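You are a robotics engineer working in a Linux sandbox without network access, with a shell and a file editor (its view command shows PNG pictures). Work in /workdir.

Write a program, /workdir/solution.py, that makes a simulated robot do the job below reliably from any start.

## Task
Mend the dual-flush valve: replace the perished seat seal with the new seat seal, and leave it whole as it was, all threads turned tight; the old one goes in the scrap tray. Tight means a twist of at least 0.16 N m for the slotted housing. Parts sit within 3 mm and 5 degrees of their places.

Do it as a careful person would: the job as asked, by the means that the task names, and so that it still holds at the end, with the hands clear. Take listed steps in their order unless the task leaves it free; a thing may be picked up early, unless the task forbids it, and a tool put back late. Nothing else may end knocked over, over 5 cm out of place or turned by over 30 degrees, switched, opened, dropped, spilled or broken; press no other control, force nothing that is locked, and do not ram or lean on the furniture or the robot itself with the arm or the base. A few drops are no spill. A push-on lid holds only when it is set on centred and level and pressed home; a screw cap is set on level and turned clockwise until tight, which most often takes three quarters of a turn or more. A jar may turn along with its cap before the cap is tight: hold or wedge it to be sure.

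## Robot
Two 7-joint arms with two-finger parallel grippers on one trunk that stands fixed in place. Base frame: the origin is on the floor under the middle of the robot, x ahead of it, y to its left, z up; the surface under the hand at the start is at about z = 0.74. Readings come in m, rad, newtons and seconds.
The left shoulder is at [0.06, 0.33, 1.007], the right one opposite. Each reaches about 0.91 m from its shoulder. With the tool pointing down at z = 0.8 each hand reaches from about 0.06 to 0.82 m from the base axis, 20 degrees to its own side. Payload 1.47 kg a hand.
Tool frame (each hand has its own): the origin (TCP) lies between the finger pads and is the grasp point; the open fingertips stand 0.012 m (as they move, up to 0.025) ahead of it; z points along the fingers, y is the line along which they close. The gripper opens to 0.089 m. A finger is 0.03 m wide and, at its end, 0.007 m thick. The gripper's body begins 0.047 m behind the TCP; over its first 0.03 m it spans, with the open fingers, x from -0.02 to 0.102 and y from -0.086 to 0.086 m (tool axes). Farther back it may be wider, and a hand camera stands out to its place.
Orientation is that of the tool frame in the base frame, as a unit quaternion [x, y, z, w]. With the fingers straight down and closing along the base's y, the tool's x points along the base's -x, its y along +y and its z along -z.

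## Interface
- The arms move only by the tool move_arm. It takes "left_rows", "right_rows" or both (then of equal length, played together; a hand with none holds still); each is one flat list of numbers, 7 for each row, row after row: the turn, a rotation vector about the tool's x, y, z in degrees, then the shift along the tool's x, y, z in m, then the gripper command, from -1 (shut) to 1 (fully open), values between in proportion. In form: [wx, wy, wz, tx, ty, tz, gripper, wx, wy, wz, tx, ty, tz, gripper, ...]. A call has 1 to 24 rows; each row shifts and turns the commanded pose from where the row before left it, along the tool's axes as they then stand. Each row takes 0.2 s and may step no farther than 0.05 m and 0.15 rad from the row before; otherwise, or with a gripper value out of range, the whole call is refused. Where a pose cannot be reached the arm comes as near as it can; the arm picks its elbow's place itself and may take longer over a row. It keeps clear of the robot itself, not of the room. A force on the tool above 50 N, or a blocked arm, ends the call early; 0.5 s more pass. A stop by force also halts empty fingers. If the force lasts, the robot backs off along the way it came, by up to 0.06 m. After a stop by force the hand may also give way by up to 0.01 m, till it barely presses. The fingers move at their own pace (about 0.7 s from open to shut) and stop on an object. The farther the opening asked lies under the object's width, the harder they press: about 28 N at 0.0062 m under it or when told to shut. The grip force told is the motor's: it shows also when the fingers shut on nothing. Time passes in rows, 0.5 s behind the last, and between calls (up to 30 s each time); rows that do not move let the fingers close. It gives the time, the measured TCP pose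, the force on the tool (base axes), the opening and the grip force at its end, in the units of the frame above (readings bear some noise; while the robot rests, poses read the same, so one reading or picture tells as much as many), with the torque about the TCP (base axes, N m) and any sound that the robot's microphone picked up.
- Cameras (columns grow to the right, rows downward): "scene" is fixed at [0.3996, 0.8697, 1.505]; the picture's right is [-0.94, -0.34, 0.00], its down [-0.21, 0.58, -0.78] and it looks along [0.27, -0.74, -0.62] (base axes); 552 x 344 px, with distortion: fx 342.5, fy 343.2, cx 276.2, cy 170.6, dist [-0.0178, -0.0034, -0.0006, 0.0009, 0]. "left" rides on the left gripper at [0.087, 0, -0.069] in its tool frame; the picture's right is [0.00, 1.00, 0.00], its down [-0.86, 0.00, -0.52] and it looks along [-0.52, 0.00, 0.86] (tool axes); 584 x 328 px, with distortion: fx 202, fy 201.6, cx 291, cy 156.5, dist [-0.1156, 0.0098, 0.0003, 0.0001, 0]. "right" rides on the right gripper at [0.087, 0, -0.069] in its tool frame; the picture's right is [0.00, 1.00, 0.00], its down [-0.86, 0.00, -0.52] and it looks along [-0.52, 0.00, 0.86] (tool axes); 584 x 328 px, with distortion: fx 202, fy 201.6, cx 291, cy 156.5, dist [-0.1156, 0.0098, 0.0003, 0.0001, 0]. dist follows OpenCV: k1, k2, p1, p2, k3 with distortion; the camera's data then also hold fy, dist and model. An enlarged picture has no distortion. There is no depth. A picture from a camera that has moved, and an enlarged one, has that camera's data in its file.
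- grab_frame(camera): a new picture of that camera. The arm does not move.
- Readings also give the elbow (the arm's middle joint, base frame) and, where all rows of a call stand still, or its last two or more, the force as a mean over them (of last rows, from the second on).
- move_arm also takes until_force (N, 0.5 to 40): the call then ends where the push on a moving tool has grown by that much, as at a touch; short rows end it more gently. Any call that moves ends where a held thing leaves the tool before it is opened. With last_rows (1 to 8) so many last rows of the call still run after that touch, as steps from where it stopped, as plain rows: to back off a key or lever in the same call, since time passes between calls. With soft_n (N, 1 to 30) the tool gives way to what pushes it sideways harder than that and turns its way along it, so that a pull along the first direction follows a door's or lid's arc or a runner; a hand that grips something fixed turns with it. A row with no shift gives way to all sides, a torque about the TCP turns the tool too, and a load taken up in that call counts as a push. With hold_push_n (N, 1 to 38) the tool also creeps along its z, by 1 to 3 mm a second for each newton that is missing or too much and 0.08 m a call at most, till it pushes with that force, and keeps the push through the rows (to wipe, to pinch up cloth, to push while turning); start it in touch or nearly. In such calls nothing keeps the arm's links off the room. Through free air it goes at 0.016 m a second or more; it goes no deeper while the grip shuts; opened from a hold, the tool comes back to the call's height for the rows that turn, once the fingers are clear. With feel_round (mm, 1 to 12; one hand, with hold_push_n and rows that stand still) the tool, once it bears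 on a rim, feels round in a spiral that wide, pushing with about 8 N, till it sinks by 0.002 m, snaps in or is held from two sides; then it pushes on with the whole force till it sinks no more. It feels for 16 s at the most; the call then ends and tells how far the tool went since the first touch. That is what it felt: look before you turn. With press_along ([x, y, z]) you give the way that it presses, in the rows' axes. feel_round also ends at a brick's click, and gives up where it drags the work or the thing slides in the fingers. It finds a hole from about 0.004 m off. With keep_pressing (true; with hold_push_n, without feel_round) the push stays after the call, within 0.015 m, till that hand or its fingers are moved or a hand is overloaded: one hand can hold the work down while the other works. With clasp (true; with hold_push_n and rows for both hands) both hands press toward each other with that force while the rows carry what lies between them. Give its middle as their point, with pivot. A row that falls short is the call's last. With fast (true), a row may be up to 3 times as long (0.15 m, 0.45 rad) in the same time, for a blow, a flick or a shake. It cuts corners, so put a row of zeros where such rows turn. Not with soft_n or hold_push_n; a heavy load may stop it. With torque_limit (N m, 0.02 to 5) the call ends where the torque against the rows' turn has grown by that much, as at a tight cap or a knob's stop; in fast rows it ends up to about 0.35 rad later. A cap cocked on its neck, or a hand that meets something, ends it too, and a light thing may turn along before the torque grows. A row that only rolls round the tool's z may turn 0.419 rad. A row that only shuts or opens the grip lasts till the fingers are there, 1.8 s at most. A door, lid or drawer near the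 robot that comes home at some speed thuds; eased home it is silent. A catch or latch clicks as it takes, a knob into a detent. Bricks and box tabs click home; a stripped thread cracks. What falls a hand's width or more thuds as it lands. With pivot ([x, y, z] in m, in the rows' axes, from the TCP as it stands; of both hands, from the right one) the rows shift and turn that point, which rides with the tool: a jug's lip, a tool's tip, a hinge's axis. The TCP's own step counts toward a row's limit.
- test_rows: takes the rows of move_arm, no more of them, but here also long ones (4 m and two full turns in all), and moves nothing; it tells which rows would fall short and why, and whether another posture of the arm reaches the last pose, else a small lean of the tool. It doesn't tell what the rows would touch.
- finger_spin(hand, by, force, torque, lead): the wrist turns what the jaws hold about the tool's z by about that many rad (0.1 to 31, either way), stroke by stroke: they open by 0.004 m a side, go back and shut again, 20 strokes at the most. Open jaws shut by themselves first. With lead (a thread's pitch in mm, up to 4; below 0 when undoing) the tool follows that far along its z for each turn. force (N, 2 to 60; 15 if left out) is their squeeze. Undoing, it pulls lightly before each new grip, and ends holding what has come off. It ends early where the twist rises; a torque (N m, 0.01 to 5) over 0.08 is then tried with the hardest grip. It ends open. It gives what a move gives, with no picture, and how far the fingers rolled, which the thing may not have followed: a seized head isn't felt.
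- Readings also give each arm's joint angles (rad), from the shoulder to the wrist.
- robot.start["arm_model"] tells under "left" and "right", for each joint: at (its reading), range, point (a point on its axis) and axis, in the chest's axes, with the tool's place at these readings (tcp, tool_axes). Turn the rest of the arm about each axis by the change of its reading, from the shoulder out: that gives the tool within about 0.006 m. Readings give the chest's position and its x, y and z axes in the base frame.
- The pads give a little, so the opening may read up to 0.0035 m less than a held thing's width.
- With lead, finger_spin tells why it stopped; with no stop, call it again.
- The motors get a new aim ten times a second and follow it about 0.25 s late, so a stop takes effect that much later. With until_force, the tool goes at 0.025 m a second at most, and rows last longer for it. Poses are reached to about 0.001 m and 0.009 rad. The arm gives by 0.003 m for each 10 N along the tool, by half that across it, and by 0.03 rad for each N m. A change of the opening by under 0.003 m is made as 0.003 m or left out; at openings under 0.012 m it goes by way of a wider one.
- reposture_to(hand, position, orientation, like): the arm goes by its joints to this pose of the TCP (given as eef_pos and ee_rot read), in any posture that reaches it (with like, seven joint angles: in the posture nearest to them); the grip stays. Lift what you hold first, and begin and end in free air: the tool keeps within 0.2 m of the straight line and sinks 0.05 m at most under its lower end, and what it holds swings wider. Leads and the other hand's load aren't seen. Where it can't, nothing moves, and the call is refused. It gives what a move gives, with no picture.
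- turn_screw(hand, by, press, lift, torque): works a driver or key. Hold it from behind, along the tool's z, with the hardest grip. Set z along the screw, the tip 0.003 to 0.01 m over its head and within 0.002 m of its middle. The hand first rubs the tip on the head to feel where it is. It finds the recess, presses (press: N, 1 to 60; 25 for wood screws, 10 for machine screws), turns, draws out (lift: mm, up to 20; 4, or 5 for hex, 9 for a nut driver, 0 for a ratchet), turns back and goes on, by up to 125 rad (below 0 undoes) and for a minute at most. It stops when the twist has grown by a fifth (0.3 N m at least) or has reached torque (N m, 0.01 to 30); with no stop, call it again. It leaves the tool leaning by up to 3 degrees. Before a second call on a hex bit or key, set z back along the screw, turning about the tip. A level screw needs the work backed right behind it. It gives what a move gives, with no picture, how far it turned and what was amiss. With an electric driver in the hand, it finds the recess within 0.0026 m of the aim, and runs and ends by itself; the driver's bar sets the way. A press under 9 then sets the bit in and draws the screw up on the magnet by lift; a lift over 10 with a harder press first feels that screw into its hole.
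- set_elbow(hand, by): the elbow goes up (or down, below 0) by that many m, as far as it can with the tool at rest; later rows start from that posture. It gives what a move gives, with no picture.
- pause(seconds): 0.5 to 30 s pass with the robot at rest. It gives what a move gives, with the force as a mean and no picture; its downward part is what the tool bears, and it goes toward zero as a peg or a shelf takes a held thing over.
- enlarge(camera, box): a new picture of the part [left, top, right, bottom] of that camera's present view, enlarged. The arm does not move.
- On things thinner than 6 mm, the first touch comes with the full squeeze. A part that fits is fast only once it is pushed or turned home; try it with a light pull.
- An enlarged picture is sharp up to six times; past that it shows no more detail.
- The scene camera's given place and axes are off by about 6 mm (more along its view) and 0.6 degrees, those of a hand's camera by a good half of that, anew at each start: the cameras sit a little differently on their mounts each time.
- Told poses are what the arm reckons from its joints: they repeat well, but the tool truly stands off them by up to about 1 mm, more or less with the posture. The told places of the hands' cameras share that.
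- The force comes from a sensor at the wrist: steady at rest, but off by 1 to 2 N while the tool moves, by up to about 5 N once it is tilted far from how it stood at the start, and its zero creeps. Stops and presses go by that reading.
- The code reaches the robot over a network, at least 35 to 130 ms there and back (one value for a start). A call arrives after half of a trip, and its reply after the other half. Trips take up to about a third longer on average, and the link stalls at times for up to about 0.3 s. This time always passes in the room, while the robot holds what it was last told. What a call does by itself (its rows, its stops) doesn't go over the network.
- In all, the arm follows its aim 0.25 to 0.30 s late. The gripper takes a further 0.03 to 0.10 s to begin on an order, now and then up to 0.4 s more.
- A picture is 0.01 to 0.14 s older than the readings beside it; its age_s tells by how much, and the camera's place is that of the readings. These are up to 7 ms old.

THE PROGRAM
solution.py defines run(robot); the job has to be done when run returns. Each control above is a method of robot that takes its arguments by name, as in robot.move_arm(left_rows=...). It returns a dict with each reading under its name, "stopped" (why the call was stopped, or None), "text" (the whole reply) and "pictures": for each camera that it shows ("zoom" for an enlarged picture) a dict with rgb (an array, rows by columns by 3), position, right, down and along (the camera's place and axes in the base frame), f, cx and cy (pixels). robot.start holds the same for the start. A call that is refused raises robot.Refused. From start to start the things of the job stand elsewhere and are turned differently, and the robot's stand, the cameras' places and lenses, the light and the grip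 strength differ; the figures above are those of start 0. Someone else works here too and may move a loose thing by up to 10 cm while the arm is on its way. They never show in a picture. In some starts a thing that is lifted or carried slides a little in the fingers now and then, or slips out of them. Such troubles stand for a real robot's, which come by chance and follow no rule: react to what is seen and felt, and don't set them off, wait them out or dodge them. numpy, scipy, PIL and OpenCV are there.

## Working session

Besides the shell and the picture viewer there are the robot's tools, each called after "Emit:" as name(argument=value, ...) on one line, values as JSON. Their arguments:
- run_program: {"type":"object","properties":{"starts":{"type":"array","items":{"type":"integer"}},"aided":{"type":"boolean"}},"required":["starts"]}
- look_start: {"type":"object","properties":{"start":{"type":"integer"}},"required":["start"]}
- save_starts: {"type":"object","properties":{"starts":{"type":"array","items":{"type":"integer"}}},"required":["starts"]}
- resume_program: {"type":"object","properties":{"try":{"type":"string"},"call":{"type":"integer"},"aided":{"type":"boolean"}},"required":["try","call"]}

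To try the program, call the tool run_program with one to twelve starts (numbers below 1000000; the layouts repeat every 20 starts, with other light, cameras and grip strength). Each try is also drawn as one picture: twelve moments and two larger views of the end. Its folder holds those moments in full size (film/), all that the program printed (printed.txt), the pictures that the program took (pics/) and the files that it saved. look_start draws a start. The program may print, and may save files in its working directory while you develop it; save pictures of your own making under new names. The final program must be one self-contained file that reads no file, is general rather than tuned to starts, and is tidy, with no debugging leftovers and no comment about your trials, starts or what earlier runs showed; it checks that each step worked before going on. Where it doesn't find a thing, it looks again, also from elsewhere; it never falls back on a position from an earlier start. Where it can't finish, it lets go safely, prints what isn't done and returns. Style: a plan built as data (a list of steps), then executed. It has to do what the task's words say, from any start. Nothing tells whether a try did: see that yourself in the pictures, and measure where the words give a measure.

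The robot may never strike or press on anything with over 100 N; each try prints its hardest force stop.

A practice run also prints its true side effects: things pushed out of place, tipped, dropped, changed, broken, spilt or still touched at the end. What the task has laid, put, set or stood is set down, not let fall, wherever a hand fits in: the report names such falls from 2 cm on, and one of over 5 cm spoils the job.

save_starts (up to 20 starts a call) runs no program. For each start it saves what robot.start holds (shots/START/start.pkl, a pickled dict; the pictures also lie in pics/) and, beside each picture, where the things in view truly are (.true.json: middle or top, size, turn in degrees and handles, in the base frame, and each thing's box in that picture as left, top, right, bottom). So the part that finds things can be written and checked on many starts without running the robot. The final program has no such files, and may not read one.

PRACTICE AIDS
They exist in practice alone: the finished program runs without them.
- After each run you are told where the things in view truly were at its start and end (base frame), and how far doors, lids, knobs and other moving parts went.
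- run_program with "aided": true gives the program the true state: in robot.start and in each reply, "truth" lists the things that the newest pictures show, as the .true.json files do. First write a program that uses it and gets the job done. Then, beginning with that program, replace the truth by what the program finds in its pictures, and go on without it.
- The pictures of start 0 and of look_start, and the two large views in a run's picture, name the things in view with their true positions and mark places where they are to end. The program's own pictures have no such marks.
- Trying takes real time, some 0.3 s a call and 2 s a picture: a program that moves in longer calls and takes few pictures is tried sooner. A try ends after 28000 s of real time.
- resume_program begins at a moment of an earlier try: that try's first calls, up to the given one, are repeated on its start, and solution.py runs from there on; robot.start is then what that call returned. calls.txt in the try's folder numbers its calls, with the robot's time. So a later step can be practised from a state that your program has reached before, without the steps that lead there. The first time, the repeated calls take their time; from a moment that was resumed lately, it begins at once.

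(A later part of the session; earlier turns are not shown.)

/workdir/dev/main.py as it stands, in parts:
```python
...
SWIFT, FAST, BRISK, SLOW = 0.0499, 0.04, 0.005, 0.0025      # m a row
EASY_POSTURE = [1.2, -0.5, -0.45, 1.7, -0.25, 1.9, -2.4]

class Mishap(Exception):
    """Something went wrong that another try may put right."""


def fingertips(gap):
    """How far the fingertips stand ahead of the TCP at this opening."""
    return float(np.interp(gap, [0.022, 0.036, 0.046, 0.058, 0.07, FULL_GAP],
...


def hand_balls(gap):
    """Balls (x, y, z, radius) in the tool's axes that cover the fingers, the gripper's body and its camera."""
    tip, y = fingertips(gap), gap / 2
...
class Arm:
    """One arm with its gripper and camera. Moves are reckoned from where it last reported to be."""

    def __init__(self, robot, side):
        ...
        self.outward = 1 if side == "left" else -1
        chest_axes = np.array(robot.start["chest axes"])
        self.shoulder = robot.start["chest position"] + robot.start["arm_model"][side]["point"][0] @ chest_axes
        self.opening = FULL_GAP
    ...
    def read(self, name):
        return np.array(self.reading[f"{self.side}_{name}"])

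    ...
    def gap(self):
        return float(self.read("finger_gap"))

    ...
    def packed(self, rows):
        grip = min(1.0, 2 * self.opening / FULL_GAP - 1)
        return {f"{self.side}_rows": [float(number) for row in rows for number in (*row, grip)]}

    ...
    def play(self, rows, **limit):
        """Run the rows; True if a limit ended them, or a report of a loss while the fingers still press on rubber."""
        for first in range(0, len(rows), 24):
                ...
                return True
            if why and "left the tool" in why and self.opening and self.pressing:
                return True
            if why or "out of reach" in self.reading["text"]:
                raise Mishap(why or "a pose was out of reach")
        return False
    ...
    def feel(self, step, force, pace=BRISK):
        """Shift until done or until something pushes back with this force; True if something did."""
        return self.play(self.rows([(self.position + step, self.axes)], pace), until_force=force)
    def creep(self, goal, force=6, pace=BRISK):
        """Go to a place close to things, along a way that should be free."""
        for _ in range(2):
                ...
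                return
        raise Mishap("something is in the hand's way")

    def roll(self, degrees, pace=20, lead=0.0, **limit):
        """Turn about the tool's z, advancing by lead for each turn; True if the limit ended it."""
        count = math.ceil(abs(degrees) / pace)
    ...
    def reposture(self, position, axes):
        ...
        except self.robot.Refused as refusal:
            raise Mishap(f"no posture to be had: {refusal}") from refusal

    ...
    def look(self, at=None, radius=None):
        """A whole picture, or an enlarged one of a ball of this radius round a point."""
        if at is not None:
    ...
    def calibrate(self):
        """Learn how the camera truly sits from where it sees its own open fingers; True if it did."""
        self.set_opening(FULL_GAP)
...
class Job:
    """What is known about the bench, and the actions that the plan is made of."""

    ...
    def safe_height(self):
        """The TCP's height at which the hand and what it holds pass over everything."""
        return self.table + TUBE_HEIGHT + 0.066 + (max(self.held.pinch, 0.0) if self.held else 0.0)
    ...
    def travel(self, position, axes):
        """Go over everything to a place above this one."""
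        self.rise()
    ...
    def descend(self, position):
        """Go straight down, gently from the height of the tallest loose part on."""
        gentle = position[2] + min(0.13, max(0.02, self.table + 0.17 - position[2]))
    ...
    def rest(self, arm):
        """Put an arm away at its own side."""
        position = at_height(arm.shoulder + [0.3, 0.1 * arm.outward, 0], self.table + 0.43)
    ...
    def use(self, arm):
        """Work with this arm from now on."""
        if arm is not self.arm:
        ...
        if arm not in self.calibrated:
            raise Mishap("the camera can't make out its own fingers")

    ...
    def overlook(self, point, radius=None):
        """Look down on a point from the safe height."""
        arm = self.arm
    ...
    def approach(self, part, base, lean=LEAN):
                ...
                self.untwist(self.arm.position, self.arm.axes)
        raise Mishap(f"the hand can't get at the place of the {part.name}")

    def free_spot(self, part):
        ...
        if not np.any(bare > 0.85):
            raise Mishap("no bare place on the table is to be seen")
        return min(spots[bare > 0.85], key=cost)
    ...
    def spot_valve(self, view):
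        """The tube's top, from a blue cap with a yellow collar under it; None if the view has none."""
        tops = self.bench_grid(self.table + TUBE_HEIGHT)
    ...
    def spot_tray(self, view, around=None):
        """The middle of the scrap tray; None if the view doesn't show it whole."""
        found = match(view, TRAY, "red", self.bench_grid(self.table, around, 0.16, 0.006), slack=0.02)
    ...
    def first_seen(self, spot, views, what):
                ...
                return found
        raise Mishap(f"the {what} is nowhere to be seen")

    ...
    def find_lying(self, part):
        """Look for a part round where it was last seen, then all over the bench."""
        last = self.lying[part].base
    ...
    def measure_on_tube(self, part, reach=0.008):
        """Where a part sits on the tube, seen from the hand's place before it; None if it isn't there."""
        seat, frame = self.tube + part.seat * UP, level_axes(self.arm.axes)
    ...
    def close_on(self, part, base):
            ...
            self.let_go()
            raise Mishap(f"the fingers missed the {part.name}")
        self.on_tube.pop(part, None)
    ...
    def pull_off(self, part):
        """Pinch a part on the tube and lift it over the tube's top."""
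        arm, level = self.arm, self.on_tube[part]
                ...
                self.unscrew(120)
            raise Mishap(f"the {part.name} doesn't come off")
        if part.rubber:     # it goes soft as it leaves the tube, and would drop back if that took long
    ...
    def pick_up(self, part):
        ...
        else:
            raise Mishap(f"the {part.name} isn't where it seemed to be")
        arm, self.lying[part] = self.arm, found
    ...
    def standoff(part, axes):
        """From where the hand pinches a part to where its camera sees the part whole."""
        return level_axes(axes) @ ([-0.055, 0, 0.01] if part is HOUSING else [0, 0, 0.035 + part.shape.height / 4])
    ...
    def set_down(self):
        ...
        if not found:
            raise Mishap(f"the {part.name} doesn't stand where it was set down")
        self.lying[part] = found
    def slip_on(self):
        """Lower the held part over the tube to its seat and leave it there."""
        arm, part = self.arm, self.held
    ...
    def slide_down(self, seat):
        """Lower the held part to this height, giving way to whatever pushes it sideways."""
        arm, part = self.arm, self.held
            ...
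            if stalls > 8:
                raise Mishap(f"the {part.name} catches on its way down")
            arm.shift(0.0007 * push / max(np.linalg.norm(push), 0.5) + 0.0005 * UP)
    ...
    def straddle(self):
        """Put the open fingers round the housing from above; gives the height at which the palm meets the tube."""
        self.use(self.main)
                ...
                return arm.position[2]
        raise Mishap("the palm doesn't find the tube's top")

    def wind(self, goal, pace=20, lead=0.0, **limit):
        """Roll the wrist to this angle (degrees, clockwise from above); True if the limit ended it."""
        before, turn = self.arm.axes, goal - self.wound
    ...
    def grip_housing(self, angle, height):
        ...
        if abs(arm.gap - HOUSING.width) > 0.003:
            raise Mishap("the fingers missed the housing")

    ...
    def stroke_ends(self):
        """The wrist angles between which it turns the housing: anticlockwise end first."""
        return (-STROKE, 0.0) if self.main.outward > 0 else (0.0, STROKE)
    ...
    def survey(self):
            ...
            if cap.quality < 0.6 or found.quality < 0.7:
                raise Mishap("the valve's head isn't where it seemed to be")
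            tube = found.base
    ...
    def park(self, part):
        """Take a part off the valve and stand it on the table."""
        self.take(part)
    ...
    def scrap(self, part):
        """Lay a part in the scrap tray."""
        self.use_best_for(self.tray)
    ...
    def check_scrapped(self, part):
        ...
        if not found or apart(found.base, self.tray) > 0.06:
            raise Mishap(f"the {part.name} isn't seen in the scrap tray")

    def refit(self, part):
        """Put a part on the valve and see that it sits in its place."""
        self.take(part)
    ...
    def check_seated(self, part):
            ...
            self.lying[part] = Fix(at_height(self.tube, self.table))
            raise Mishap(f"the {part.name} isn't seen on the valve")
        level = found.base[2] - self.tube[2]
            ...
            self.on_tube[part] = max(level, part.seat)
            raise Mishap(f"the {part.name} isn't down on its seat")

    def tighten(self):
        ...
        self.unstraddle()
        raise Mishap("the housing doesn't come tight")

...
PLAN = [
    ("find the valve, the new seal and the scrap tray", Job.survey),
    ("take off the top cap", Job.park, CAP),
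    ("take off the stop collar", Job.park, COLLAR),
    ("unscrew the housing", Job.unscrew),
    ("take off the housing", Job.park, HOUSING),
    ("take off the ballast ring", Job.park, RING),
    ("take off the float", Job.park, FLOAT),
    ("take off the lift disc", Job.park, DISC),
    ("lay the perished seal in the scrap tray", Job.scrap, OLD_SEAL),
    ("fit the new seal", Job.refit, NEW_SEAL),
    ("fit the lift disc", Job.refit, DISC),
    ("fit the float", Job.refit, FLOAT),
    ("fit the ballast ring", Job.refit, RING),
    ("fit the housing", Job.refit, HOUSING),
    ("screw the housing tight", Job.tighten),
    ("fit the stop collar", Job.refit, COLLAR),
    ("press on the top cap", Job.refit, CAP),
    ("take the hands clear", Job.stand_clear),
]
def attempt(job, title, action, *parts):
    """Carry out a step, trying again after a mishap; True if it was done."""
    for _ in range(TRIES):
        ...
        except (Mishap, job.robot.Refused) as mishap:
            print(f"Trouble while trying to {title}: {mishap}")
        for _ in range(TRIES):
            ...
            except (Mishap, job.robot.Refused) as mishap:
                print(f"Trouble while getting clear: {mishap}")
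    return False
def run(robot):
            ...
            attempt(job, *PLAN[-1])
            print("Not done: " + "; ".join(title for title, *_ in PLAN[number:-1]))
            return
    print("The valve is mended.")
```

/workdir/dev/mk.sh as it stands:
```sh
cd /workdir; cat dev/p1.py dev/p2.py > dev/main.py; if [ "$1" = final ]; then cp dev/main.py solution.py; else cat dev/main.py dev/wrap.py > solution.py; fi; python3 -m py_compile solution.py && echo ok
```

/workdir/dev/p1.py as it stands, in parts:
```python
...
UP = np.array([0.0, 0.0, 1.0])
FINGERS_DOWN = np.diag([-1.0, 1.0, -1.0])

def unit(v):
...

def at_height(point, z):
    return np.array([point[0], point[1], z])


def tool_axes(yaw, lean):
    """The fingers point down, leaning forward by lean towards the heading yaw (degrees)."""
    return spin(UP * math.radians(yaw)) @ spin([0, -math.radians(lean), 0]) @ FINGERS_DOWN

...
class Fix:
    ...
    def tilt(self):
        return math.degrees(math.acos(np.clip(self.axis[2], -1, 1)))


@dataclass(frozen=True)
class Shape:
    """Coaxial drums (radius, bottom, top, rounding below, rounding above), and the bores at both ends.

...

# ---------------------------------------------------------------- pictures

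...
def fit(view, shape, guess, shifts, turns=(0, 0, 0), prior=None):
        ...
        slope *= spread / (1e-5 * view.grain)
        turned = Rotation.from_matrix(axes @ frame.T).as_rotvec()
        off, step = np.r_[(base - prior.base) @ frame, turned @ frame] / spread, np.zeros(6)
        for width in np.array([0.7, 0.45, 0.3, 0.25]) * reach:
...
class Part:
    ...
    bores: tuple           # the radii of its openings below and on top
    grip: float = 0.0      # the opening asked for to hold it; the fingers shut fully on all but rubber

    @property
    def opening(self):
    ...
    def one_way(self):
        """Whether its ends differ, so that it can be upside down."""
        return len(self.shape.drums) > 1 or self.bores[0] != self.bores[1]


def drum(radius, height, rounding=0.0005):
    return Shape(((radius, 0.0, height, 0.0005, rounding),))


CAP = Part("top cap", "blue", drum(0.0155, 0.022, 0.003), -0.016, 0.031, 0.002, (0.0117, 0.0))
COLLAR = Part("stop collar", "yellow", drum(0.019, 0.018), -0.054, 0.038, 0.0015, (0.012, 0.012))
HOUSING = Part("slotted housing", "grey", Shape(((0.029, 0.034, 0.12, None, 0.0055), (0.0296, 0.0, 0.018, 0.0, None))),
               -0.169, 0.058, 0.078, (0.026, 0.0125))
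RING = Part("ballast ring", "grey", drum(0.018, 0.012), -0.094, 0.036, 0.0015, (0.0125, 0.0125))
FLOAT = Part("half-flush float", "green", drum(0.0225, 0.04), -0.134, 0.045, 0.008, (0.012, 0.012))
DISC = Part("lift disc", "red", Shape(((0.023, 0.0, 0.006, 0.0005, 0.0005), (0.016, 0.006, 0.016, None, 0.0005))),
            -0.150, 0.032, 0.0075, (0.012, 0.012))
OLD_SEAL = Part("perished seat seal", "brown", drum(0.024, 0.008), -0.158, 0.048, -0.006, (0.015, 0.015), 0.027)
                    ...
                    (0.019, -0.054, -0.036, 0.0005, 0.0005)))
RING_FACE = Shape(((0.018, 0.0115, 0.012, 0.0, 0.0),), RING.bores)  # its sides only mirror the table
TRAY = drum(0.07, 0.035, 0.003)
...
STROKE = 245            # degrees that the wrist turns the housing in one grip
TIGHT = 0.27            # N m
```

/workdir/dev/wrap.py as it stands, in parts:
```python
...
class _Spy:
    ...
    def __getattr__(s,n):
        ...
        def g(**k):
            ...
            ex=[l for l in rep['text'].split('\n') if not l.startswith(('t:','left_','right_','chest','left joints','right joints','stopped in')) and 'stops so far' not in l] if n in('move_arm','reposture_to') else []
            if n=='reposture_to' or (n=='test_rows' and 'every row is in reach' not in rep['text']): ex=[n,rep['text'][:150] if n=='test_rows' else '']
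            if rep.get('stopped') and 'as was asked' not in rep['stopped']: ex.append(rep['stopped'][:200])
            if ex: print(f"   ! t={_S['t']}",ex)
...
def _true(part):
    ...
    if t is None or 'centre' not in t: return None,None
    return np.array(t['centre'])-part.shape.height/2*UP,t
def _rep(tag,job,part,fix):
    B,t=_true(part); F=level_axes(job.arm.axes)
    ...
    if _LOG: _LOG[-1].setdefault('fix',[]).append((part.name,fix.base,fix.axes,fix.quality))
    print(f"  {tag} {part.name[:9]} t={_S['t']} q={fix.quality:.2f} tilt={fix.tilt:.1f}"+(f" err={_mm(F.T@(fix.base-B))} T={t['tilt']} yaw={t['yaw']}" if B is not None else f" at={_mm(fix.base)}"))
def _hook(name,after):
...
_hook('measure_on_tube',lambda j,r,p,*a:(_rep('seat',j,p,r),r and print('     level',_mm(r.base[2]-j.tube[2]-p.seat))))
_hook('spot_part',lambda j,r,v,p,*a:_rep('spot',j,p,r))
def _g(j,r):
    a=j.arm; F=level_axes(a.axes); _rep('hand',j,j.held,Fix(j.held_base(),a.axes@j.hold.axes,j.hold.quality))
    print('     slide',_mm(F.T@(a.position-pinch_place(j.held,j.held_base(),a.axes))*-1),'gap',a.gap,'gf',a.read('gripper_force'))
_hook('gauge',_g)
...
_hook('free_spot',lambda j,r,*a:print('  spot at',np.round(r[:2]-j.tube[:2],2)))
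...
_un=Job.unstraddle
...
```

View /workdir/m.png

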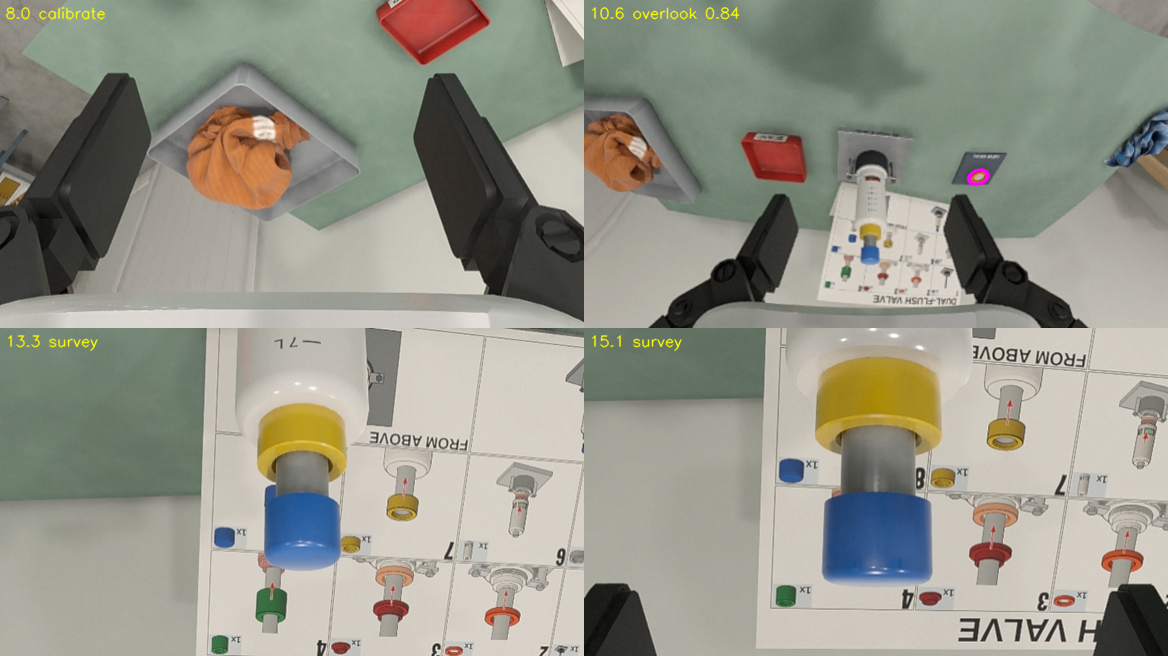

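```bash
cd /workdir; python3 - <<'E'
import re
s=open('dev/p1.py').read()
s=s.replace('''def at_height(point, z):
    return np.array([point[0], point[1], z])
''','''def at_height(points, z):
    moved = np.array(points, float)
    moved[..., 2] = z
    return moved


def turned(yaw):
    """A turn about the vertical (degrees), or one for each of several angles."""
    return spin(np.multiply.outer(np.radians(yaw), UP))
''')
s=s.replace("return spin(UP * math.radians(yaw)) @ spin([0, -math.radians(lean), 0]) @ FINGERS_DOWN","return turned(yaw) @ spin([0, -math.radians(lean), 0]) @ UPSIDE_DOWN")
s=s.replace("FINGERS_DOWN = np.diag","UPSIDE_DOWN = np.diag")
s=s.replace('''        turned = Rotation.from_matrix(axes @ frame.T).as_rotvec()
        off, step = np.r_[(base - prior.base) @ frame, turned @ frame] / spread, np.zeros(6)''','''        twist = Rotation.from_matrix(axes @ frame.T).as_rotvec()
        off, step = np.r_[(base - prior.base) @ frame, twist @ frame] / spread, np.zeros(6)''')
s=s.replace('''        return math.degrees(math.acos(np.clip(self.axis[2], -1, 1)))
''','''        return math.degrees(math.acos(np.clip(self.axis[2], -1, 1)))

    @property
    def on_end(self):
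        return abs(self.axis[2]) > 0.96
''')
s=s.replace('''    grip: float = 0.0      # the opening asked for to hold it; the fingers shut fully on all but rubber
''','''    grip: float = 0.0      # the opening asked for to hold it; the fingers shut fully on all but rubber
    rights: float = 16     # the tilt (degrees) from which it surely falls back on its bottom
''')
s=s.replace("-0.150, 0.032, 0.0075, (0.012, 0.012))","-0.150, 0.032, 0.0075, (0.012, 0.012), rights=66)")
s=s.replace('''        return len(self.shape.drums) > 1 or self.bores[0] != self.bores[1]
''','''        return len(self.shape.drums) > 1 or self.bores[0] != self.bores[1]

    def poses(self, step):
        """Its axes when it stands, when it is upside down, and on its side pointing every way."""
        sides = turned(np.arange(0, 360 if self.one_way else 180, step)) @ spin([0, math.pi / 2, 0])
        return [np.eye(3), *[UPSIDE_DOWN][:self.one_way], *sides]

    def outline(self, axes, bores=False):
        """The shape to look for when it rests like this."""
        shape = RING_FACE if self is RING and axes[2, 2] > 0.96 else self.shape
        return Shape(shape.drums, self.bores) if bores else shape
''')
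s=s.replace("RING_FACE = Shape(((0.018, 0.0115, 0.012, 0.0, 0.0),), RING.bores)  # its sides only mirror the table","RING_FACE = Shape(((0.018, 0.0115, 0.012, 0.0, 0.0),))  # its sides only mirror the table")
s=s.replace("TIGHT = 0.27            # N m","TIGHT = 0.27            # N m\n")
open('dev/p1.py','w').write(s)
E
cat > dev/p2.py <<'E'

# ---------------------------------------------------------------- pinching

FULL_GAP = 0.0888
PAD = 0.015             # half a finger's width
WRIST = 0.247           # how far it lies behind the TCP
LEAN = 42               # degrees: the gripper's body clears the tube, and its camera the table
LEAN_RANGE = (-75, 45)  # between these the hand can bring its fingertips down on the table
LEANS = (LEAN, -48, 30, 20, -30, 0)
SWING = 16              # degrees by which a hand heads outward, away from its wrist's stop
SWINGS = np.array([SWING, 8, 26, 36, 46, 58, 72, *range(90, 346, 15)])


def fingertips(gap):
    """How far the fingertips stand ahead of the TCP at this opening."""
    return float(np.interp(gap, [0.022, 0.036, 0.046, 0.058, 0.07, FULL_GAP],
                           [0.025, 0.0246, 0.0236, 0.0217, 0.019, 0.0123]))


def lowest_corner(axes, gap):
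    """The height of the fingers' lowest corner over the TCP."""
    return axes[2, 2] * fingertips(gap) - abs(axes[2, 0]) * PAD


def hand_balls(gap):
    """Balls (x, y, z, radius) in the tool's axes that cover the fingers, the gripper's body and its camera."""
    tip, y = fingertips(gap), gap / 2
    half = np.array([[-0.01, y + 0.004, tip - 0.005, 0.006], [0.01, y + 0.004, tip - 0.005, 0.006],
                     [-0.009, y + 0.007, tip - 0.025, 0.008], [0.009, y + 0.007, tip - 0.025, 0.008],
                     [0.0, y + 0.012, -0.03, 0.016], [0.0, 0.055, -0.07, 0.026],
                     [0.087, 0.015, -0.076, 0.016], [0.087, 0.04, -0.076, 0.016],
                     [0.045, 0.015, -0.09, 0.02], [0.0, 0.015, -0.1, 0.036], [0.0, 0.0, -0.17, 0.048]])
    return np.concatenate([half, half * [1, -1, 1, 1]])


def pinched_width(part, fix, axes):
    if abs(axes[:, 1] @ fix.axis) > 0.7:
        return part.shape.height
    return part.width if fix.tilt < 20 else 2 * part.shape.radius


def pinch_place(part, fix, axes, floor=0.0):
    """Where the TCP is when it pinches a part, the fingertips staying over the floor.

    A standing part is taken with the fingers' lowest corner. Any other is taken with the middle of the
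    fingertips, so that the hand can turn it a quarter round and still set it down."""
    height, width = part.shape.height, pinched_width(part, fix, axes)
    tip, corner = fingertips(width), lowest_corner(axes, width)
    if fix.tilt < 20:
        edge = np.clip(-axes[2, 0] / math.sin(math.radians(LEAN)), -1, 1) * PAD
        position = at_height(fix.base - axes @ [edge, 0, tip], fix.base[2] + part.pinch - corner)
    else:
        depth = max(min(0.016, height + 0.002), height - 0.04)
        level = height / 2 if width == height else height - depth if fix.tilt > 135 else depth
        position = fix.base + level * fix.axis - (tip - 0.006) * axes[:, 2]
    return at_height(position, max(position[2], floor + 0.001 - corner))


def standoff(part, fix, axes):
    """From where the hand pinches a part to where its camera sees the part whole."""
    sole = part.shape.sole(fix.axis)
    if sole > 0.035 and abs(axes[2, 0]) > 0.1:
        return 0.01 * UP - 0.055 * unit(axes[:, 2] * [1, 1, 0])
    return (0.035 + sole / 2) * UP


def landing(part, axis):
    """The lean with which to set down a part whose axis points this way in the tool, and the part's tilt then.

    It is stood upright where the hand can lean that far, and else laid on its side."""
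    if abs(axis[1]) > 0.7:
        return 20.0, 90.0
    upright = math.degrees(math.atan2(-axis[0], -axis[2]))
    lean = np.clip(upright, *LEAN_RANGE)
    if abs(upright - lean) <= part.rights:
        return lean, abs(upright - lean)
    sideways = upright - math.copysign(90, upright)
    lean = np.clip(sideways, *LEAN_RANGE)
    return lean, 90 + abs(sideways - lean)


@dataclass(frozen=True)
class Block:
    """Something to keep clear of: an upright square with this half side, grown all round by the radius."""
    place: Fix
    radius: float
    top: float
    half: float = 0.0
    hollow: bool = False

    def beside(self, points):
        """How far the points lie from it, heights left aside."""
        over = np.abs((points - self.place.base) @ self.place.axes[:, :2]) - self.half
        distance = np.linalg.norm(np.maximum(over, 0), axis=-1) + np.minimum(over.max(-1), 0)
        return (np.abs(distance) if self.hollow else distance) - self.radius


def clearance(balls, blocks):
    """The least distance between any of the balls (x, y, z, radius) and any of the blocks."""
    gaps = [np.maximum(block.beside(balls[..., :3]), balls[..., 2] - block.top) - balls[..., 3] for block in blocks]
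    return np.min(gaps, axis=(0, -1))


# ---------------------------------------------------------------- the arms

SWIFT, FAST, BRISK, SLOW = 0.0499, 0.04, 0.005, 0.0025      # m a row
EASY_POSTURE = [1.2, -0.5, -0.45, 1.7, -0.25, 1.9, -2.4]


class Mishap(Exception):
    """Something went wrong that another try may put right."""


class Arm:
    """One arm with its gripper and camera. Moves are reckoned from where it last reported to be."""

    def __init__(self, robot, side):
        self.robot, self.side, self.reading = robot, side, robot.start
        self.outward = 1 if side == "left" else -1
        chest_axes = np.array(robot.start["chest axes"])
        self.shoulder = robot.start["chest position"] + robot.start["arm_model"][side]["point"][0] @ chest_axes
        self.opening = FULL_GAP
        self.frame = robot.start["pictures"][side]
        told = View(self.frame)
        self.mount = self.axes.T @ (told.eye - self.position), self.axes.T @ told.axes

    def read(self, name):
        return np.array(self.reading[f"{self.side}_{name}"])

    @property
    def position(self):
        return self.read("eef_pos")

    @property
    def axes(self):
        return Rotation.from_quat(self.read("ee_rot")).as_matrix()

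    @property
    def ahead(self):
        return level_axes(self.axes)[:, 0]

    @property
    def gap(self):
        return float(self.read("finger_gap"))

    @property
    def pressing(self):
        return self.read("gripper_force") > 0.45

    def towards(self, points):
        return unit((points - self.shoulder) * [1, 1, 0])

    def facing(self, points, lean, swing=SWING):
        x, y, _ = self.towards(points).T
        return tool_axes(np.degrees(np.arctan2(y, x)) + self.outward * swing, lean)

    def strain(self, *points):
        """How hard the worst of these places is to work at, as a distance from the shoulder."""
        distances = apart(points, self.shoulder)
        return max(*distances, *(1.17 - distances))

    def effort(self, positions, axes):
        """A cost for poses: off the easy heading, at a stretch, or so flat ahead that the wrist nears the table."""
        out, side, fingers = self.towards(positions), axes[..., 1], axes[..., 2]
        swing = self.outward * np.degrees(np.arctan2(-np.sum(side * out, -1), np.cross(out, side)[..., 2]))
        stretch = np.linalg.norm(positions - WRIST * fingers - self.shoulder, axis=-1)
        flatness = np.abs(np.sum(fingers * out, -1)) * ramp(fingers[..., 2], -0.6, -0.3)
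        cost = 0.0001 * np.abs(swing - SWING) + 0.005 * (swing < 5) + 0.3 * np.maximum(stretch - 0.63, 0) + 0.06 * flatness
        return np.where(stretch < 0.71, cost, np.inf)

    def balls(self, gap, positions, axes):
        """Balls (x, y, z, radius) that cover the hand, the wrist and the forearm in these poses."""
        hand, positions = hand_balls(gap), positions[..., None, :]
        wrist = positions - WRIST * axes[..., None, :, 2]
        forearm = wrist + 0.12 * unit(self.shoulder + 0.3 * UP - wrist)
        middles = np.concatenate([positions + hand[:, :3] @ np.swapaxes(axes, -1, -2), wrist, forearm], -2)
        return np.insert(middles, 3, np.append(hand[:, 3], [0.075, 0.06]), -1)

    def rows(self, stops, pace, turn_pace=0.13):
        rows, position, axes = [], self.position, self.axes
        for goal, goal_axes in stops:
            turn = Rotation.from_matrix(axes.T @ goal_axes).as_rotvec()
            count = max(1, math.ceil(max(np.linalg.norm(goal - position) / pace, np.linalg.norm(turn) / turn_pace)))
            for _ in range(count):
                rows.append([*np.degrees(turn / count), *((goal - position) @ axes / count)])
                axes = axes @ spin(turn / count)
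            position = goal
        return rows

    def packed(self, rows):
        grip = min(1.0, 2 * self.opening / FULL_GAP - 1)
        return {f"{self.side}_rows": [float(number) for row in rows for number in (*row, grip)]}

    def verdict(self, *stops):
        return self.robot.test_rows(**self.packed(self.rows(stops, 1.0, 1.5)))["text"]

    def reaches(self, *stops):
        return "every row is in reach" in self.verdict(*stops)

    def play(self, rows, **limit):
        """Run the rows; True if a limit ended them, or a report of a loss while the fingers still press on rubber."""
        for first in range(0, len(rows), 24):
            self.reading = self.robot.move_arm(**self.packed(rows[first:first + 24]), **limit)
            why = self.reading["stopped"]
            if why and limit and ("as was asked" in why or "torque" in why):
                return True
            if why and "left the tool" in why and self.opening and self.pressing:
                return True
            if why or "out of reach" in self.reading["text"]:
                raise Mishap(why or "a pose was out of reach")
        return False

    def move(self, *stops, pace=FAST):
        if self.play(self.rows(stops, pace)):
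            self.play(self.rows(stops[-1:], pace))

    def shift(self, step, pace=FAST):
        self.move((self.position + step, self.axes), pace=pace)

    def feel(self, step, force, pace=BRISK):
        """Shift until done or until something pushes back with this force; True if something did."""
        return self.play(self.rows([(self.position + step, self.axes)], pace), until_force=force)

    def creep(self, goal, force=6, pace=BRISK):
        """Go to a place close to things, along a way that should be free."""
        for _ in range(2):
            if not self.feel(goal - self.position, force, pace):
                return
        raise Mishap("something is in the hand's way")

    def roll(self, degrees, pace=20, lead=0.0, **limit):
        """Turn about the tool's z, advancing by lead for each turn; True if the limit ended it."""
        count = math.ceil(abs(degrees) / pace)
        return self.play([[0, 0, degrees / count, 0, 0, lead * degrees / count / 360]] * count if count else [], **limit)

    def wait(self, seconds):
        self.reading = self.robot.pause(seconds=seconds)

    def set_opening(self, opening):
        self.opening = opening
        for _ in range(3):
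            self.reading = self.robot.move_arm(**self.packed([[0.0] * 6]))
            if "left the tool" not in (self.reading["stopped"] or ""):
                break

    def reposture(self, position, axes):
        try:
            self.reading = self.robot.reposture_to(hand=self.side, position=position.tolist(), like=EASY_POSTURE,
                                                   orientation=Rotation.from_matrix(axes).as_quat().tolist())
        except self.robot.Refused as refusal:
            raise Mishap(f"no posture to be had: {refusal}") from refusal

    def view(self, picture):
        eye, axes = self.mount
        return View(picture, self.position + self.axes @ eye, self.axes @ axes)

    def look(self, at=None, radius=None):
        """A whole picture, or an enlarged one of a ball of this radius round a point."""
        if at is not None:
            whole = self.view(self.frame)
            half = whole.size / whole.size[1] * whole.focal[0] * radius / max((at - whole.eye) @ whole.axes[:, 2], 0.05)
            if half[1] < 0.45 * whole.size[1]:
                half = np.maximum(half, whole.size / 12)
                middle = np.clip(whole.project(at), half, whole.size - half)
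                box = [int(round(edge)) for edge in (*(middle - half), *(middle + half))]
                return self.view(self.robot.enlarge(camera=self.side, box=box)["pictures"]["zoom"])
        return self.view(self.robot.grab_frame(camera=self.side)["pictures"][self.side])

    def calibrate(self):
        """Learn how the camera truly sits from where it sees its own open fingers; True if it did."""
        self.set_opening(FULL_GAP)
        eye, axes = self.mount
        picture = self.look(self.position + self.axes @ [0, 0, -0.003], 0.04).picture
        view, fingers = View(picture, eye, axes), OpenFingers()
        shifts = lattice((-0.0105, 0.0105, 0.0015), (-0.0105, 0.0105, 0.0015), (-0.015, 0.015, 0.0025)) @ axes.T
        guess = match(view, fingers, None, shifts, slack=0.001)
        found = fit(view, fingers, guess, [0.005] * 3, [0.35] * 3, Fix(np.zeros(3)))
        if found.quality > 0.7:
            self.mount = found.axes.T @ (eye - found.base), found.axes.T @ axes
        return found.quality > 0.7


# ---------------------------------------------------------------- the job

class Job:
    """What is known about the bench, and the actions that the plan is made of."""

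    def __init__(self, robot):
        self.robot = robot
        self.arms = [Arm(robot, side) for side in ("left", "right")]
        self.arm = self.main = self.arms[0]
        self.calibrated = set()
        self.table = TABLE
        self.tube = self.plate = self.tray = self.board = self.bench_view = None
        self.on_tube = {part: part.seat for part in (CAP, COLLAR, HOUSING, RING, FLOAT, DISC, OLD_SEAL)}
        self.lying = {}         # parts off the valve: where each was last seen
        self.held = self.hold = self.held_width = None  # the part in the hand, its pose in the tool, its width there
        self.spent = []         # the tool's axes in approaches that came to nothing
        self.false_leads = []   # places where something else was taken for the part sought
        self.wound = 0.0        # degrees by which the wrist is rolled over the housing

    # -------- getting about

    def safe_height(self):
        """The TCP's height at which the hand and what it holds pass over everything."""
        return self.table + TUBE_HEIGHT + 0.066 + (max(self.held.pinch, 0.0) if self.held else 0.0)

    def rise(self):
        if self.arm.position[2] < self.safe_height() - 0.005:
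            self.arm.move((at_height(self.arm.position, self.safe_height()), self.arm.axes), pace=SWIFT)

    def above(self, positions):
        return at_height(positions, np.maximum(positions[..., 2], self.safe_height()))

    def travel(self, position, axes):
        """Go over everything to a place above this one."""
        self.rise()
        if not self.arm.reaches((self.above(position), axes)):
            self.untwist(position, axes)
        self.arm.move((self.above(position), axes))

    def untwist(self, position, axes):
        """Go by the joints to well above a place, or short of it if it is far, in the arm's easiest posture."""
        arm = self.arm

        def aloft(position, axes):
            wrist = position - WRIST * axes[:, 2]
            return at_height(position - max(apart(wrist, arm.shoulder) - 0.48, 0) * arm.towards(wrist), self.safe_height() + 0.06)

        self.rise()
        arm.move((aloft(arm.position, arm.axes), arm.axes))
        arm.reposture(aloft(position, axes), axes)

    def descend(self, position):
        """Go straight down, gently from the height of the tallest loose part on."""
        gentle = position[2] + min(0.13, max(0.02, self.table + 0.17 - position[2]))
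        gentle = max(gentle, self.safe_height() - 0.13) if self.held else gentle
        if self.arm.position[2] > gentle:
            self.arm.move((at_height(position, gentle), self.arm.axes))
        self.arm.creep(position, 8)

    def rest(self, arm):
        """Put an arm away at its own side."""
        position = at_height(arm.shoulder + [0.3, 0.1 * arm.outward, 0], self.table + 0.43)
        axes = arm.facing(position, 0, 25)
        if arm.position[2] < position[2] - 0.08:
            arm.move((at_height(arm.position, max(arm.position[2], self.safe_height())), arm.axes))
        if arm.read("joint angles")[6] < 0 and arm.reaches((position, axes)):
            arm.move((position, axes))
        else:
            arm.reposture(position, axes)

    def use(self, arm):
        """Work with this arm from now on."""
        if arm is not self.arm:
            self.rest(self.arm)
            self.arm = arm
        for step in ([0, 0, 0], [-0.04, 0.05, 0], [0.08, 0.0, 0.0]):
            if arm not in self.calibrated:
                arm.shift(np.array(step) * [1, -arm.outward, 1])
                if arm.calibrate():
                    self.calibrated.add(arm)
        if arm not in self.calibrated:
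            raise Mishap("the camera can't make out its own fingers")

    def use_best_for(self, *points):
        """Take the main arm if it reaches these places well, else the better one for all, else for the first."""
        best = self.main if self.main.strain(*points) < 0.78 else min(self.arms, key=lambda arm: arm.strain(*points))
        self.use(best if best.strain(*points) < REACH else min(self.arms, key=lambda arm: arm.strain(points[0])))

    def overlook(self, point, radius=None):
        """Look down on a point from the safe height."""
        arm = self.arm
        out, distance = arm.towards(point), apart(point, arm.shoulder)
        position = self.above(arm.shoulder * [1, 1, 0] + out * np.clip(distance - 0.1, 0.38, 0.62))
        slope = math.degrees(math.atan2(position[2] + 0.04 - point[2], (point - position) @ out + 0.1))
        self.travel(position, arm.facing(point, np.clip(76 - slope, 0, LEAN), 10))
        return arm.look(point if radius else None, radius)

    def lookouts(self, around):
        """Views down on one point after the other, until the whole bench has been seen."""
        points = lattice((0.4, 0.66, 0.26), (-0.5, 0.5, 0.25), (self.table, self.table, 1))
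        for point in sorted(points, key=lambda point: apart(point, around)):
            if not self.held and apart(point, self.arm.shoulder) > 0.9:
                self.use(min(self.arms, key=lambda arm: apart(point, arm.shoulder)))
            yield self.overlook(point)

    # -------- keeping clear

    def floor(self, points):
        """The height of what things rest on at these places."""
        return self.table + (PLATE * (self.plate.beside(points) < 0) if self.plate else 0.0)

    def blocks(self, but=None):
        tube = Fix(self.tube)
        blocks = [self.plate, Block(tube, 0.057, self.table + 0.073),
                  Block(tube, 0.03 if HOUSING in self.on_tube else 0.012, self.tube[2]),
                  Block(self.tray, 0.004, self.table + 0.036, 0.063, hollow=True),
                  Block(self.board, 0.083, self.table + 0.006), Block(self.board, 0.02, self.table + PEDESTAL)]
        for part, fix in self.lying.items():
            if part is not but:
                middle, length = part.shape.middle(fix), part.shape.height * math.sin(math.radians(fix.tilt))
                blocks.append(Block(Fix(middle), math.hypot(part.shape.radius, length / 2), middle[2] + part.shape.sole(-fix.axis)))
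        return blocks

    def ready_for(self, position, axes):
        """True if the arm can go above a pose and down to it, after a change of posture if need be."""
        stops = (self.above(position), axes), (position, axes)
        verdict = self.arm.verdict(*stops)
        if "another posture" not in verdict:
            return "every row is in reach" in verdict
        try:
            self.untwist(position, axes)
        except Mishap:
            if self.held and not self.holding():
                raise
            return False
        return self.arm.reaches(*stops)

    def choose(self, part, positions, axes, costs, floor):
        """The number of the best of these poses for the hand round a part, by room, by reach and by their own costs."""
        arm = self.arm
        self.rise()
        blocks = [block for block in self.blocks(part) if block.top > floor + 0.003]
        room = clearance(arm.balls(part.opening, positions, axes), blocks)
        costs = costs + arm.effort(self.above(positions), axes) - np.minimum(room, 0.02) + 10 * np.maximum(0.002 - room, 0)
        costs[room < -0.012] = np.inf
        for _ in range(16):
            repeats = sum(np.sum(axes * spent, (1, 2)) > 2.94 for spent in self.spent)
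            best = int(np.argmin(costs + 0.02 * repeats))
            if costs[best] == np.inf:
                break
            self.spent.append(axes[best])
            if self.ready_for(positions[best], axes[best]):
                return best
            costs[best] = np.inf
        raise Mishap(f"the hand can't get at the place of the {part.name}")

    def free_spots(self, part):
        """Bare places on the table, and their costs: least for those near the valve that are in the way of nothing."""
        arm, blocks = self.arm, self.blocks(part)
        spots = at_height(self.tube, self.table) + lattice((-0.32, -0.08, 0.02), (-0.46, 0.46, 0.02), (0, 0, 1))
        spots = spots[np.abs(apart(spots, arm.shoulder) - 0.58) < 0.16]
        rim = self.bench_view.project(spots[:, None] + lattice((-0.06, 0.06, 0.02), (-0.04, 0.04, 0.02), (0, 0, 1)))
        spots = spots[np.mean(sample(self.bench_view.tint("table"), rim) * self.bench_view.shows(rim), -1) > 0.85]
        if not len(spots):
            raise Mishap("no bare place on the table is to be seen")

        def hand_at(part, bases, back=0.0):
            axes = arm.facing(bases, LEAN)
            grasp = pinch_place(part, Fix(np.zeros(3)), tool_axes(0, LEAN), -1.0) - [back, 0, 0]
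            return arm.balls(part.opening, bases + axes @ (grasp @ tool_axes(0, LEAN)), axes)

        seat = self.tube + OLD_SEAL.seat * UP
        visits = np.concatenate([hand_at(other, fix.base) for other, fix in self.lying.items() if other is not part]
                                + [hand_at(OLD_SEAL, self.tray.base), hand_at(OLD_SEAL, seat), hand_at(OLD_SEAL, seat, 0.06)])
        beside = apart(spots[:, None], visits[:, :3]) - part.shape.radius
        rooms = np.array([clearance(hand_at(part, spots), blocks),
                          np.min(np.maximum(beside, visits[:, 2] - self.table - part.shape.height) - visits[:, 3], -1),
                          np.min([block.beside(spots) for block in blocks], 0) - part.shape.radius - 0.035])
        wanted = 0.08 if part is HOUSING else 0.04
        return spots, apart(spots, self.tube) + np.sum(4 * np.maximum(wanted - rooms, 0) + 40 * np.maximum(0.015 - rooms, 0), 0)

    # -------- finding things

    def bench_grid(self, z, around=None, radius=0.14, step=0.003):
        if around is None:
            return lattice((0.15, 0.95, 0.004), (-0.85, 0.85, 0.004), (z, z, 1))
        return at_height(around, z) + lattice((-radius, radius, step), (-radius, radius, step), (0, 0, 1))

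    def footings(self, part, *region):
        """Places in a region of the bench on which a part may rest."""
        grid = self.bench_grid(self.table, *region)
        grid = at_height(grid, self.floor(grid))
        if self.tube is not None:
            grid = grid[apart(grid, self.tube) > 0.04]
        return np.concatenate([grid, at_height(grid, self.table + PEDESTAL)]) if part is NEW_SEAL else grid

    def spot_valve(self, view):
        """The tube's top, from a blue cap with a yellow collar under it; None if the view has none."""
        tops = self.bench_grid(self.table + TUBE_HEIGHT)
        collars = tops + (COLLAR.seat + 0.01) * UP + COLLAR.shape.radius * unit((view.eye - tops) * [1, 1, 0])
        yellow = cv2.dilate(view.tint(COLLAR.colour), np.ones((5, 5)))
        tops = tops[sample(yellow, view.project(collars)) > 0.5]
        found = len(tops) and match(view, CAP.shape, CAP.colour, tops + CAP.seat * UP, slack=0.004)
        return found.base - CAP.seat * UP if found and found.quality > 0.55 else None

    def spot_plate(self, view):
        """The stand's plate, turned so that the bare table shows beyond its edges and not within them."""
        place, bare = at_height(self.tube, self.table + PLATE), view.tint("table")
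        edge = lattice((1, 1, 1), (-0.9, 0.9, 0.1), (0, 0, 1))
        edges = np.concatenate(edge @ turned(np.arange(0, 360, 90)))

        def contrast(axes):
            outer, inner = (sample(bare, view.project(place + half * edges @ axes.T)) for half in (0.093, 0.075))
            return np.mean(outer - inner)

        return Block(Fix(place, max(turned(np.arange(0, 90, 2)), key=contrast)), 0.002, place[2], 0.08)

    def spot_tray(self, view, around=None):
        """Where the scrap tray stands; None if the view doesn't show it whole."""
        found = match(view, TRAY, "red", self.bench_grid(self.table, around, 0.16, 0.006), slack=0.02)
        points = self.bench_grid(self.table + TRAY.height / 2, found.base, 0.13, 0.002)
        red = (sample(view.tint("red"), view.project(points)) > 0.5).astype(np.uint8).reshape(131, 131)
        count, labels = cv2.connectedComponents(cv2.morphologyEx(red, cv2.MORPH_CLOSE, np.ones((3, 3))))
        if found.quality < 0.6 or count < 2:
            return None
        tray = points[labels.ravel() == 1 + np.bincount(labels.ravel())[1:].argmax(), :2]
        middle, sides, yaw = cv2.minAreaRect((tray * 1000).astype(np.float32))
        return Fix(np.array([middle[0] / 1000, middle[1] / 1000, self.table]), turned(yaw)) if 105 < min(sides) < 175 else None

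    @staticmethod
    def guesses(view, part, footings, poses, slack):
        """For each pose the footing on which the part's colour fits best, the best of all first."""
        found = [match(view, part.outline(axes), part.colour, part.shape.resting(footings, axes), axes, slack) for axes in poses]
        return sorted(found, key=lambda fix: -fix.quality)

    def spot_part(self, view, part, *region):
        """Where a part lies on the bench, roughly; None if the view doesn't show it."""
        footings = self.footings(part, *region)
        for lead in self.false_leads:
            footings = footings[apart(footings, lead) > 0.035]
        found = self.guesses(view, part, footings, part.poses(45), 0.003)[0]
        return found if found.quality > 0.5 else None

    def examine(self, part, rough):
        """Make out from above how a part lies; None if it is something else that lies there."""
        middle, size = part.shape.middle(rough), max(part.shape.radius, part.shape.height / 2)
        if not 0.0 < (middle - self.arm.position) @ self.arm.ahead + 0.1 < 0.45 or abs((middle - self.arm.position) @ self.arm.axes[:, 1]) > 0.15:
            self.overlook(middle)
        view = self.arm.look(middle, 0.02 + 1.3 * size)
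        guesses = self.guesses(view, part, self.footings(part, middle, 0.008 + 0.4 * size, 0.002), part.poses(15), 0.002)
        fits = [(guess, self.refine(view, part.outline(guess.axes, True), guess))
                for rank, guess in enumerate(guesses) if rank < 6 or guess.on_end]

        def merit(pair):
            guess, found = pair
            toward = unit(view.eye - middle) @ found.axis
            return found.quality + 0.5 * guess.quality + 0.1 * (part.bores[int(toward > 0)] > 0 or abs(toward) < 0.2)

        guess, found = max(fits, key=merit)
        return found if guess.quality > 0.4 and found.quality > 0.55 else None

    @staticmethod
    def refine(view, shape, guess):
        """Fit a resting shape closely: it may shift, and turn about the vertical."""
        upright = np.abs(guess.axes[2])
        return best_fit(view, shape, guess, 0.006 - 0.003 * upright, 8 * upright)

    def first_seen(self, spot, views, what):
        for view in views:
            found = spot(view)
            if found is not None:
                return found
        raise Mishap(f"the {what} is nowhere to be seen")

    def views_from(self, first_views, around):
        yield from first_views
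        yield from self.lookouts(around)

    def find_tray(self):
        views = self.views_from([self.overlook(self.tray.base)], self.tray.base)
        self.tray = self.first_seen(self.spot_tray, views, "scrap tray")

    def find_lying(self, part, goal):
        """Look for a part round where it was last seen, then all over the bench."""
        def search(view, *region):
            for _ in range(3):
                rough = self.spot_part(view, part, *region)
                found = rough and self.examine(part, rough)
                if found or not rough:
                    return found
                self.false_leads.append(part.shape.middle(rough))
            return None

        last, self.false_leads = part.shape.footing(self.lying[part]), []
        self.use_best_for(last, goal)
        self.arm.opening = FULL_GAP
        self.lying[part] = search(self.overlook(last, 0.14), last) or self.first_seen(search, self.lookouts(last), part.name)

    def measure(self, part, rough):
        """Where exactly a part lies that is close before the hand; None if it isn't there."""
        middle = part.shape.middle(rough)
        view = self.arm.look(middle, 0.028 + 0.6 * part.shape.height)
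        guess = self.guesses(view, part, self.footings(part, middle, 0.016, 0.002), [rough.axes], 0.002)[0]
        found = self.refine(view, part.outline(rough.axes, not rough.on_end), guess)
        return found if guess.quality > 0.35 and found.quality > 0.5 else None

    def measure_on_tube(self, part):
        """Where a part sits on the tube, seen from the hand's place before it; None if it isn't there."""
        seat, frame, span = self.tube + part.seat * UP, level_axes(self.arm.axes), part.shape.height + 0.008
        view = self.arm.look(seat + span / 2 * UP, 0.03 + span / 2)
        grid = seat + lattice((0, 0, 1), (-0.002, 0.002, 0.001), (-0.003, 0.008, 0.001)) @ frame.T
        guess = match(view, part.shape, None if part.colour == "grey" else part.colour, grid, frame, 0.0015)
        found = best_fit(view, part.shape, guess, [0.001, 0.0015, 0.003], [3, 3, 0], Fix(at_height(seat, guess.base[2]), frame))
        return found if guess.quality > 0.4 and found.quality > 0.5 else None

    def gauge(self):
        """Measure how the held part has slid and tipped in the fingers; gives the picture if that could be seen."""
        arm, part, expected = self.arm, self.held, self.held_fix()
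        view = arm.look(expected.base + (part.shape.height / 2 - 0.008) * UP, 0.028 + 0.45 * part.shape.height)
        shape = Squashed(part.shape, min(arm.gap / part.width, 1.0)) if part.rubber else part.shape
        pivot, best = arm.position + 0.015 * arm.axes[:, 2], Fix(expected.base)
        for tip in (0, -8, 8, -16, 16):
            turn = spin(math.radians(tip) * arm.axes[:, 1])
            prior = Fix(pivot + turn @ (expected.base - pivot), turn @ expected.axes)
            grid = prior.base + lattice((0, 0, 1), (0, 0, 1), (-0.016, 0.010, 0.0005))
            guess = match(view, shape, None if part.colour == "grey" else part.colour, grid, prior.axes, 0.0012)
            found = best_fit(view, shape, guess, [0.001 if part.rubber else 0.003, 0.0004, 0.006], [0.5, 5, 0], prior)
            if guess.quality > 0.25 and found.quality > best.quality + (0.1 if tip else 0.0):
                best = found
            if best.quality > 0.7:
                break
        if not self.holding():
            raise Mishap(f"the {part.name} has left the fingers")
        if best.quality < 0.35:
            return None
        self.hold = Fix(arm.axes.T @ (best.base - arm.position), arm.axes.T @ best.axes, best.quality)
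        return view

    # -------- taking and leaving parts

    def holding(self):
        return self.arm.pressing and (self.held.rubber or abs(self.arm.gap - self.held_width) < 0.0025)

    def held_fix(self):
        return Fix(self.arm.position + self.arm.axes @ self.hold.base, self.arm.axes @ self.hold.axes)

    def close_on(self, part, fix):
        """Shut the fingers on a part, which centres it and lines it up between them."""
        arm, was_on_tube = self.arm, self.on_tube.pop(part, None) is not None
        axes = arm.axes.T @ fix.axes
        lined_up = unit(axes[:, 2] * ([0, 1, 0] if abs(axes[1, 2]) > 0.7 else [1, 0, 1]))
        middle = arm.axes.T @ (part.shape.middle(fix) - arm.position) * [1, 0, 1]
        self.hold = Fix(middle - part.shape.height / 2 * lined_up, spin(np.cross(axes[:, 2], lined_up)) @ axes)
        self.held, self.held_width = part, pinched_width(part, fix, arm.axes)
        arm.set_opening(part.grip)
        if not self.holding() or was_on_tube and arm.gap < part.width - 0.004:
            self.lying[part] = Fix(at_height(fix.base, self.table)) if was_on_tube else fix
            self.let_go()
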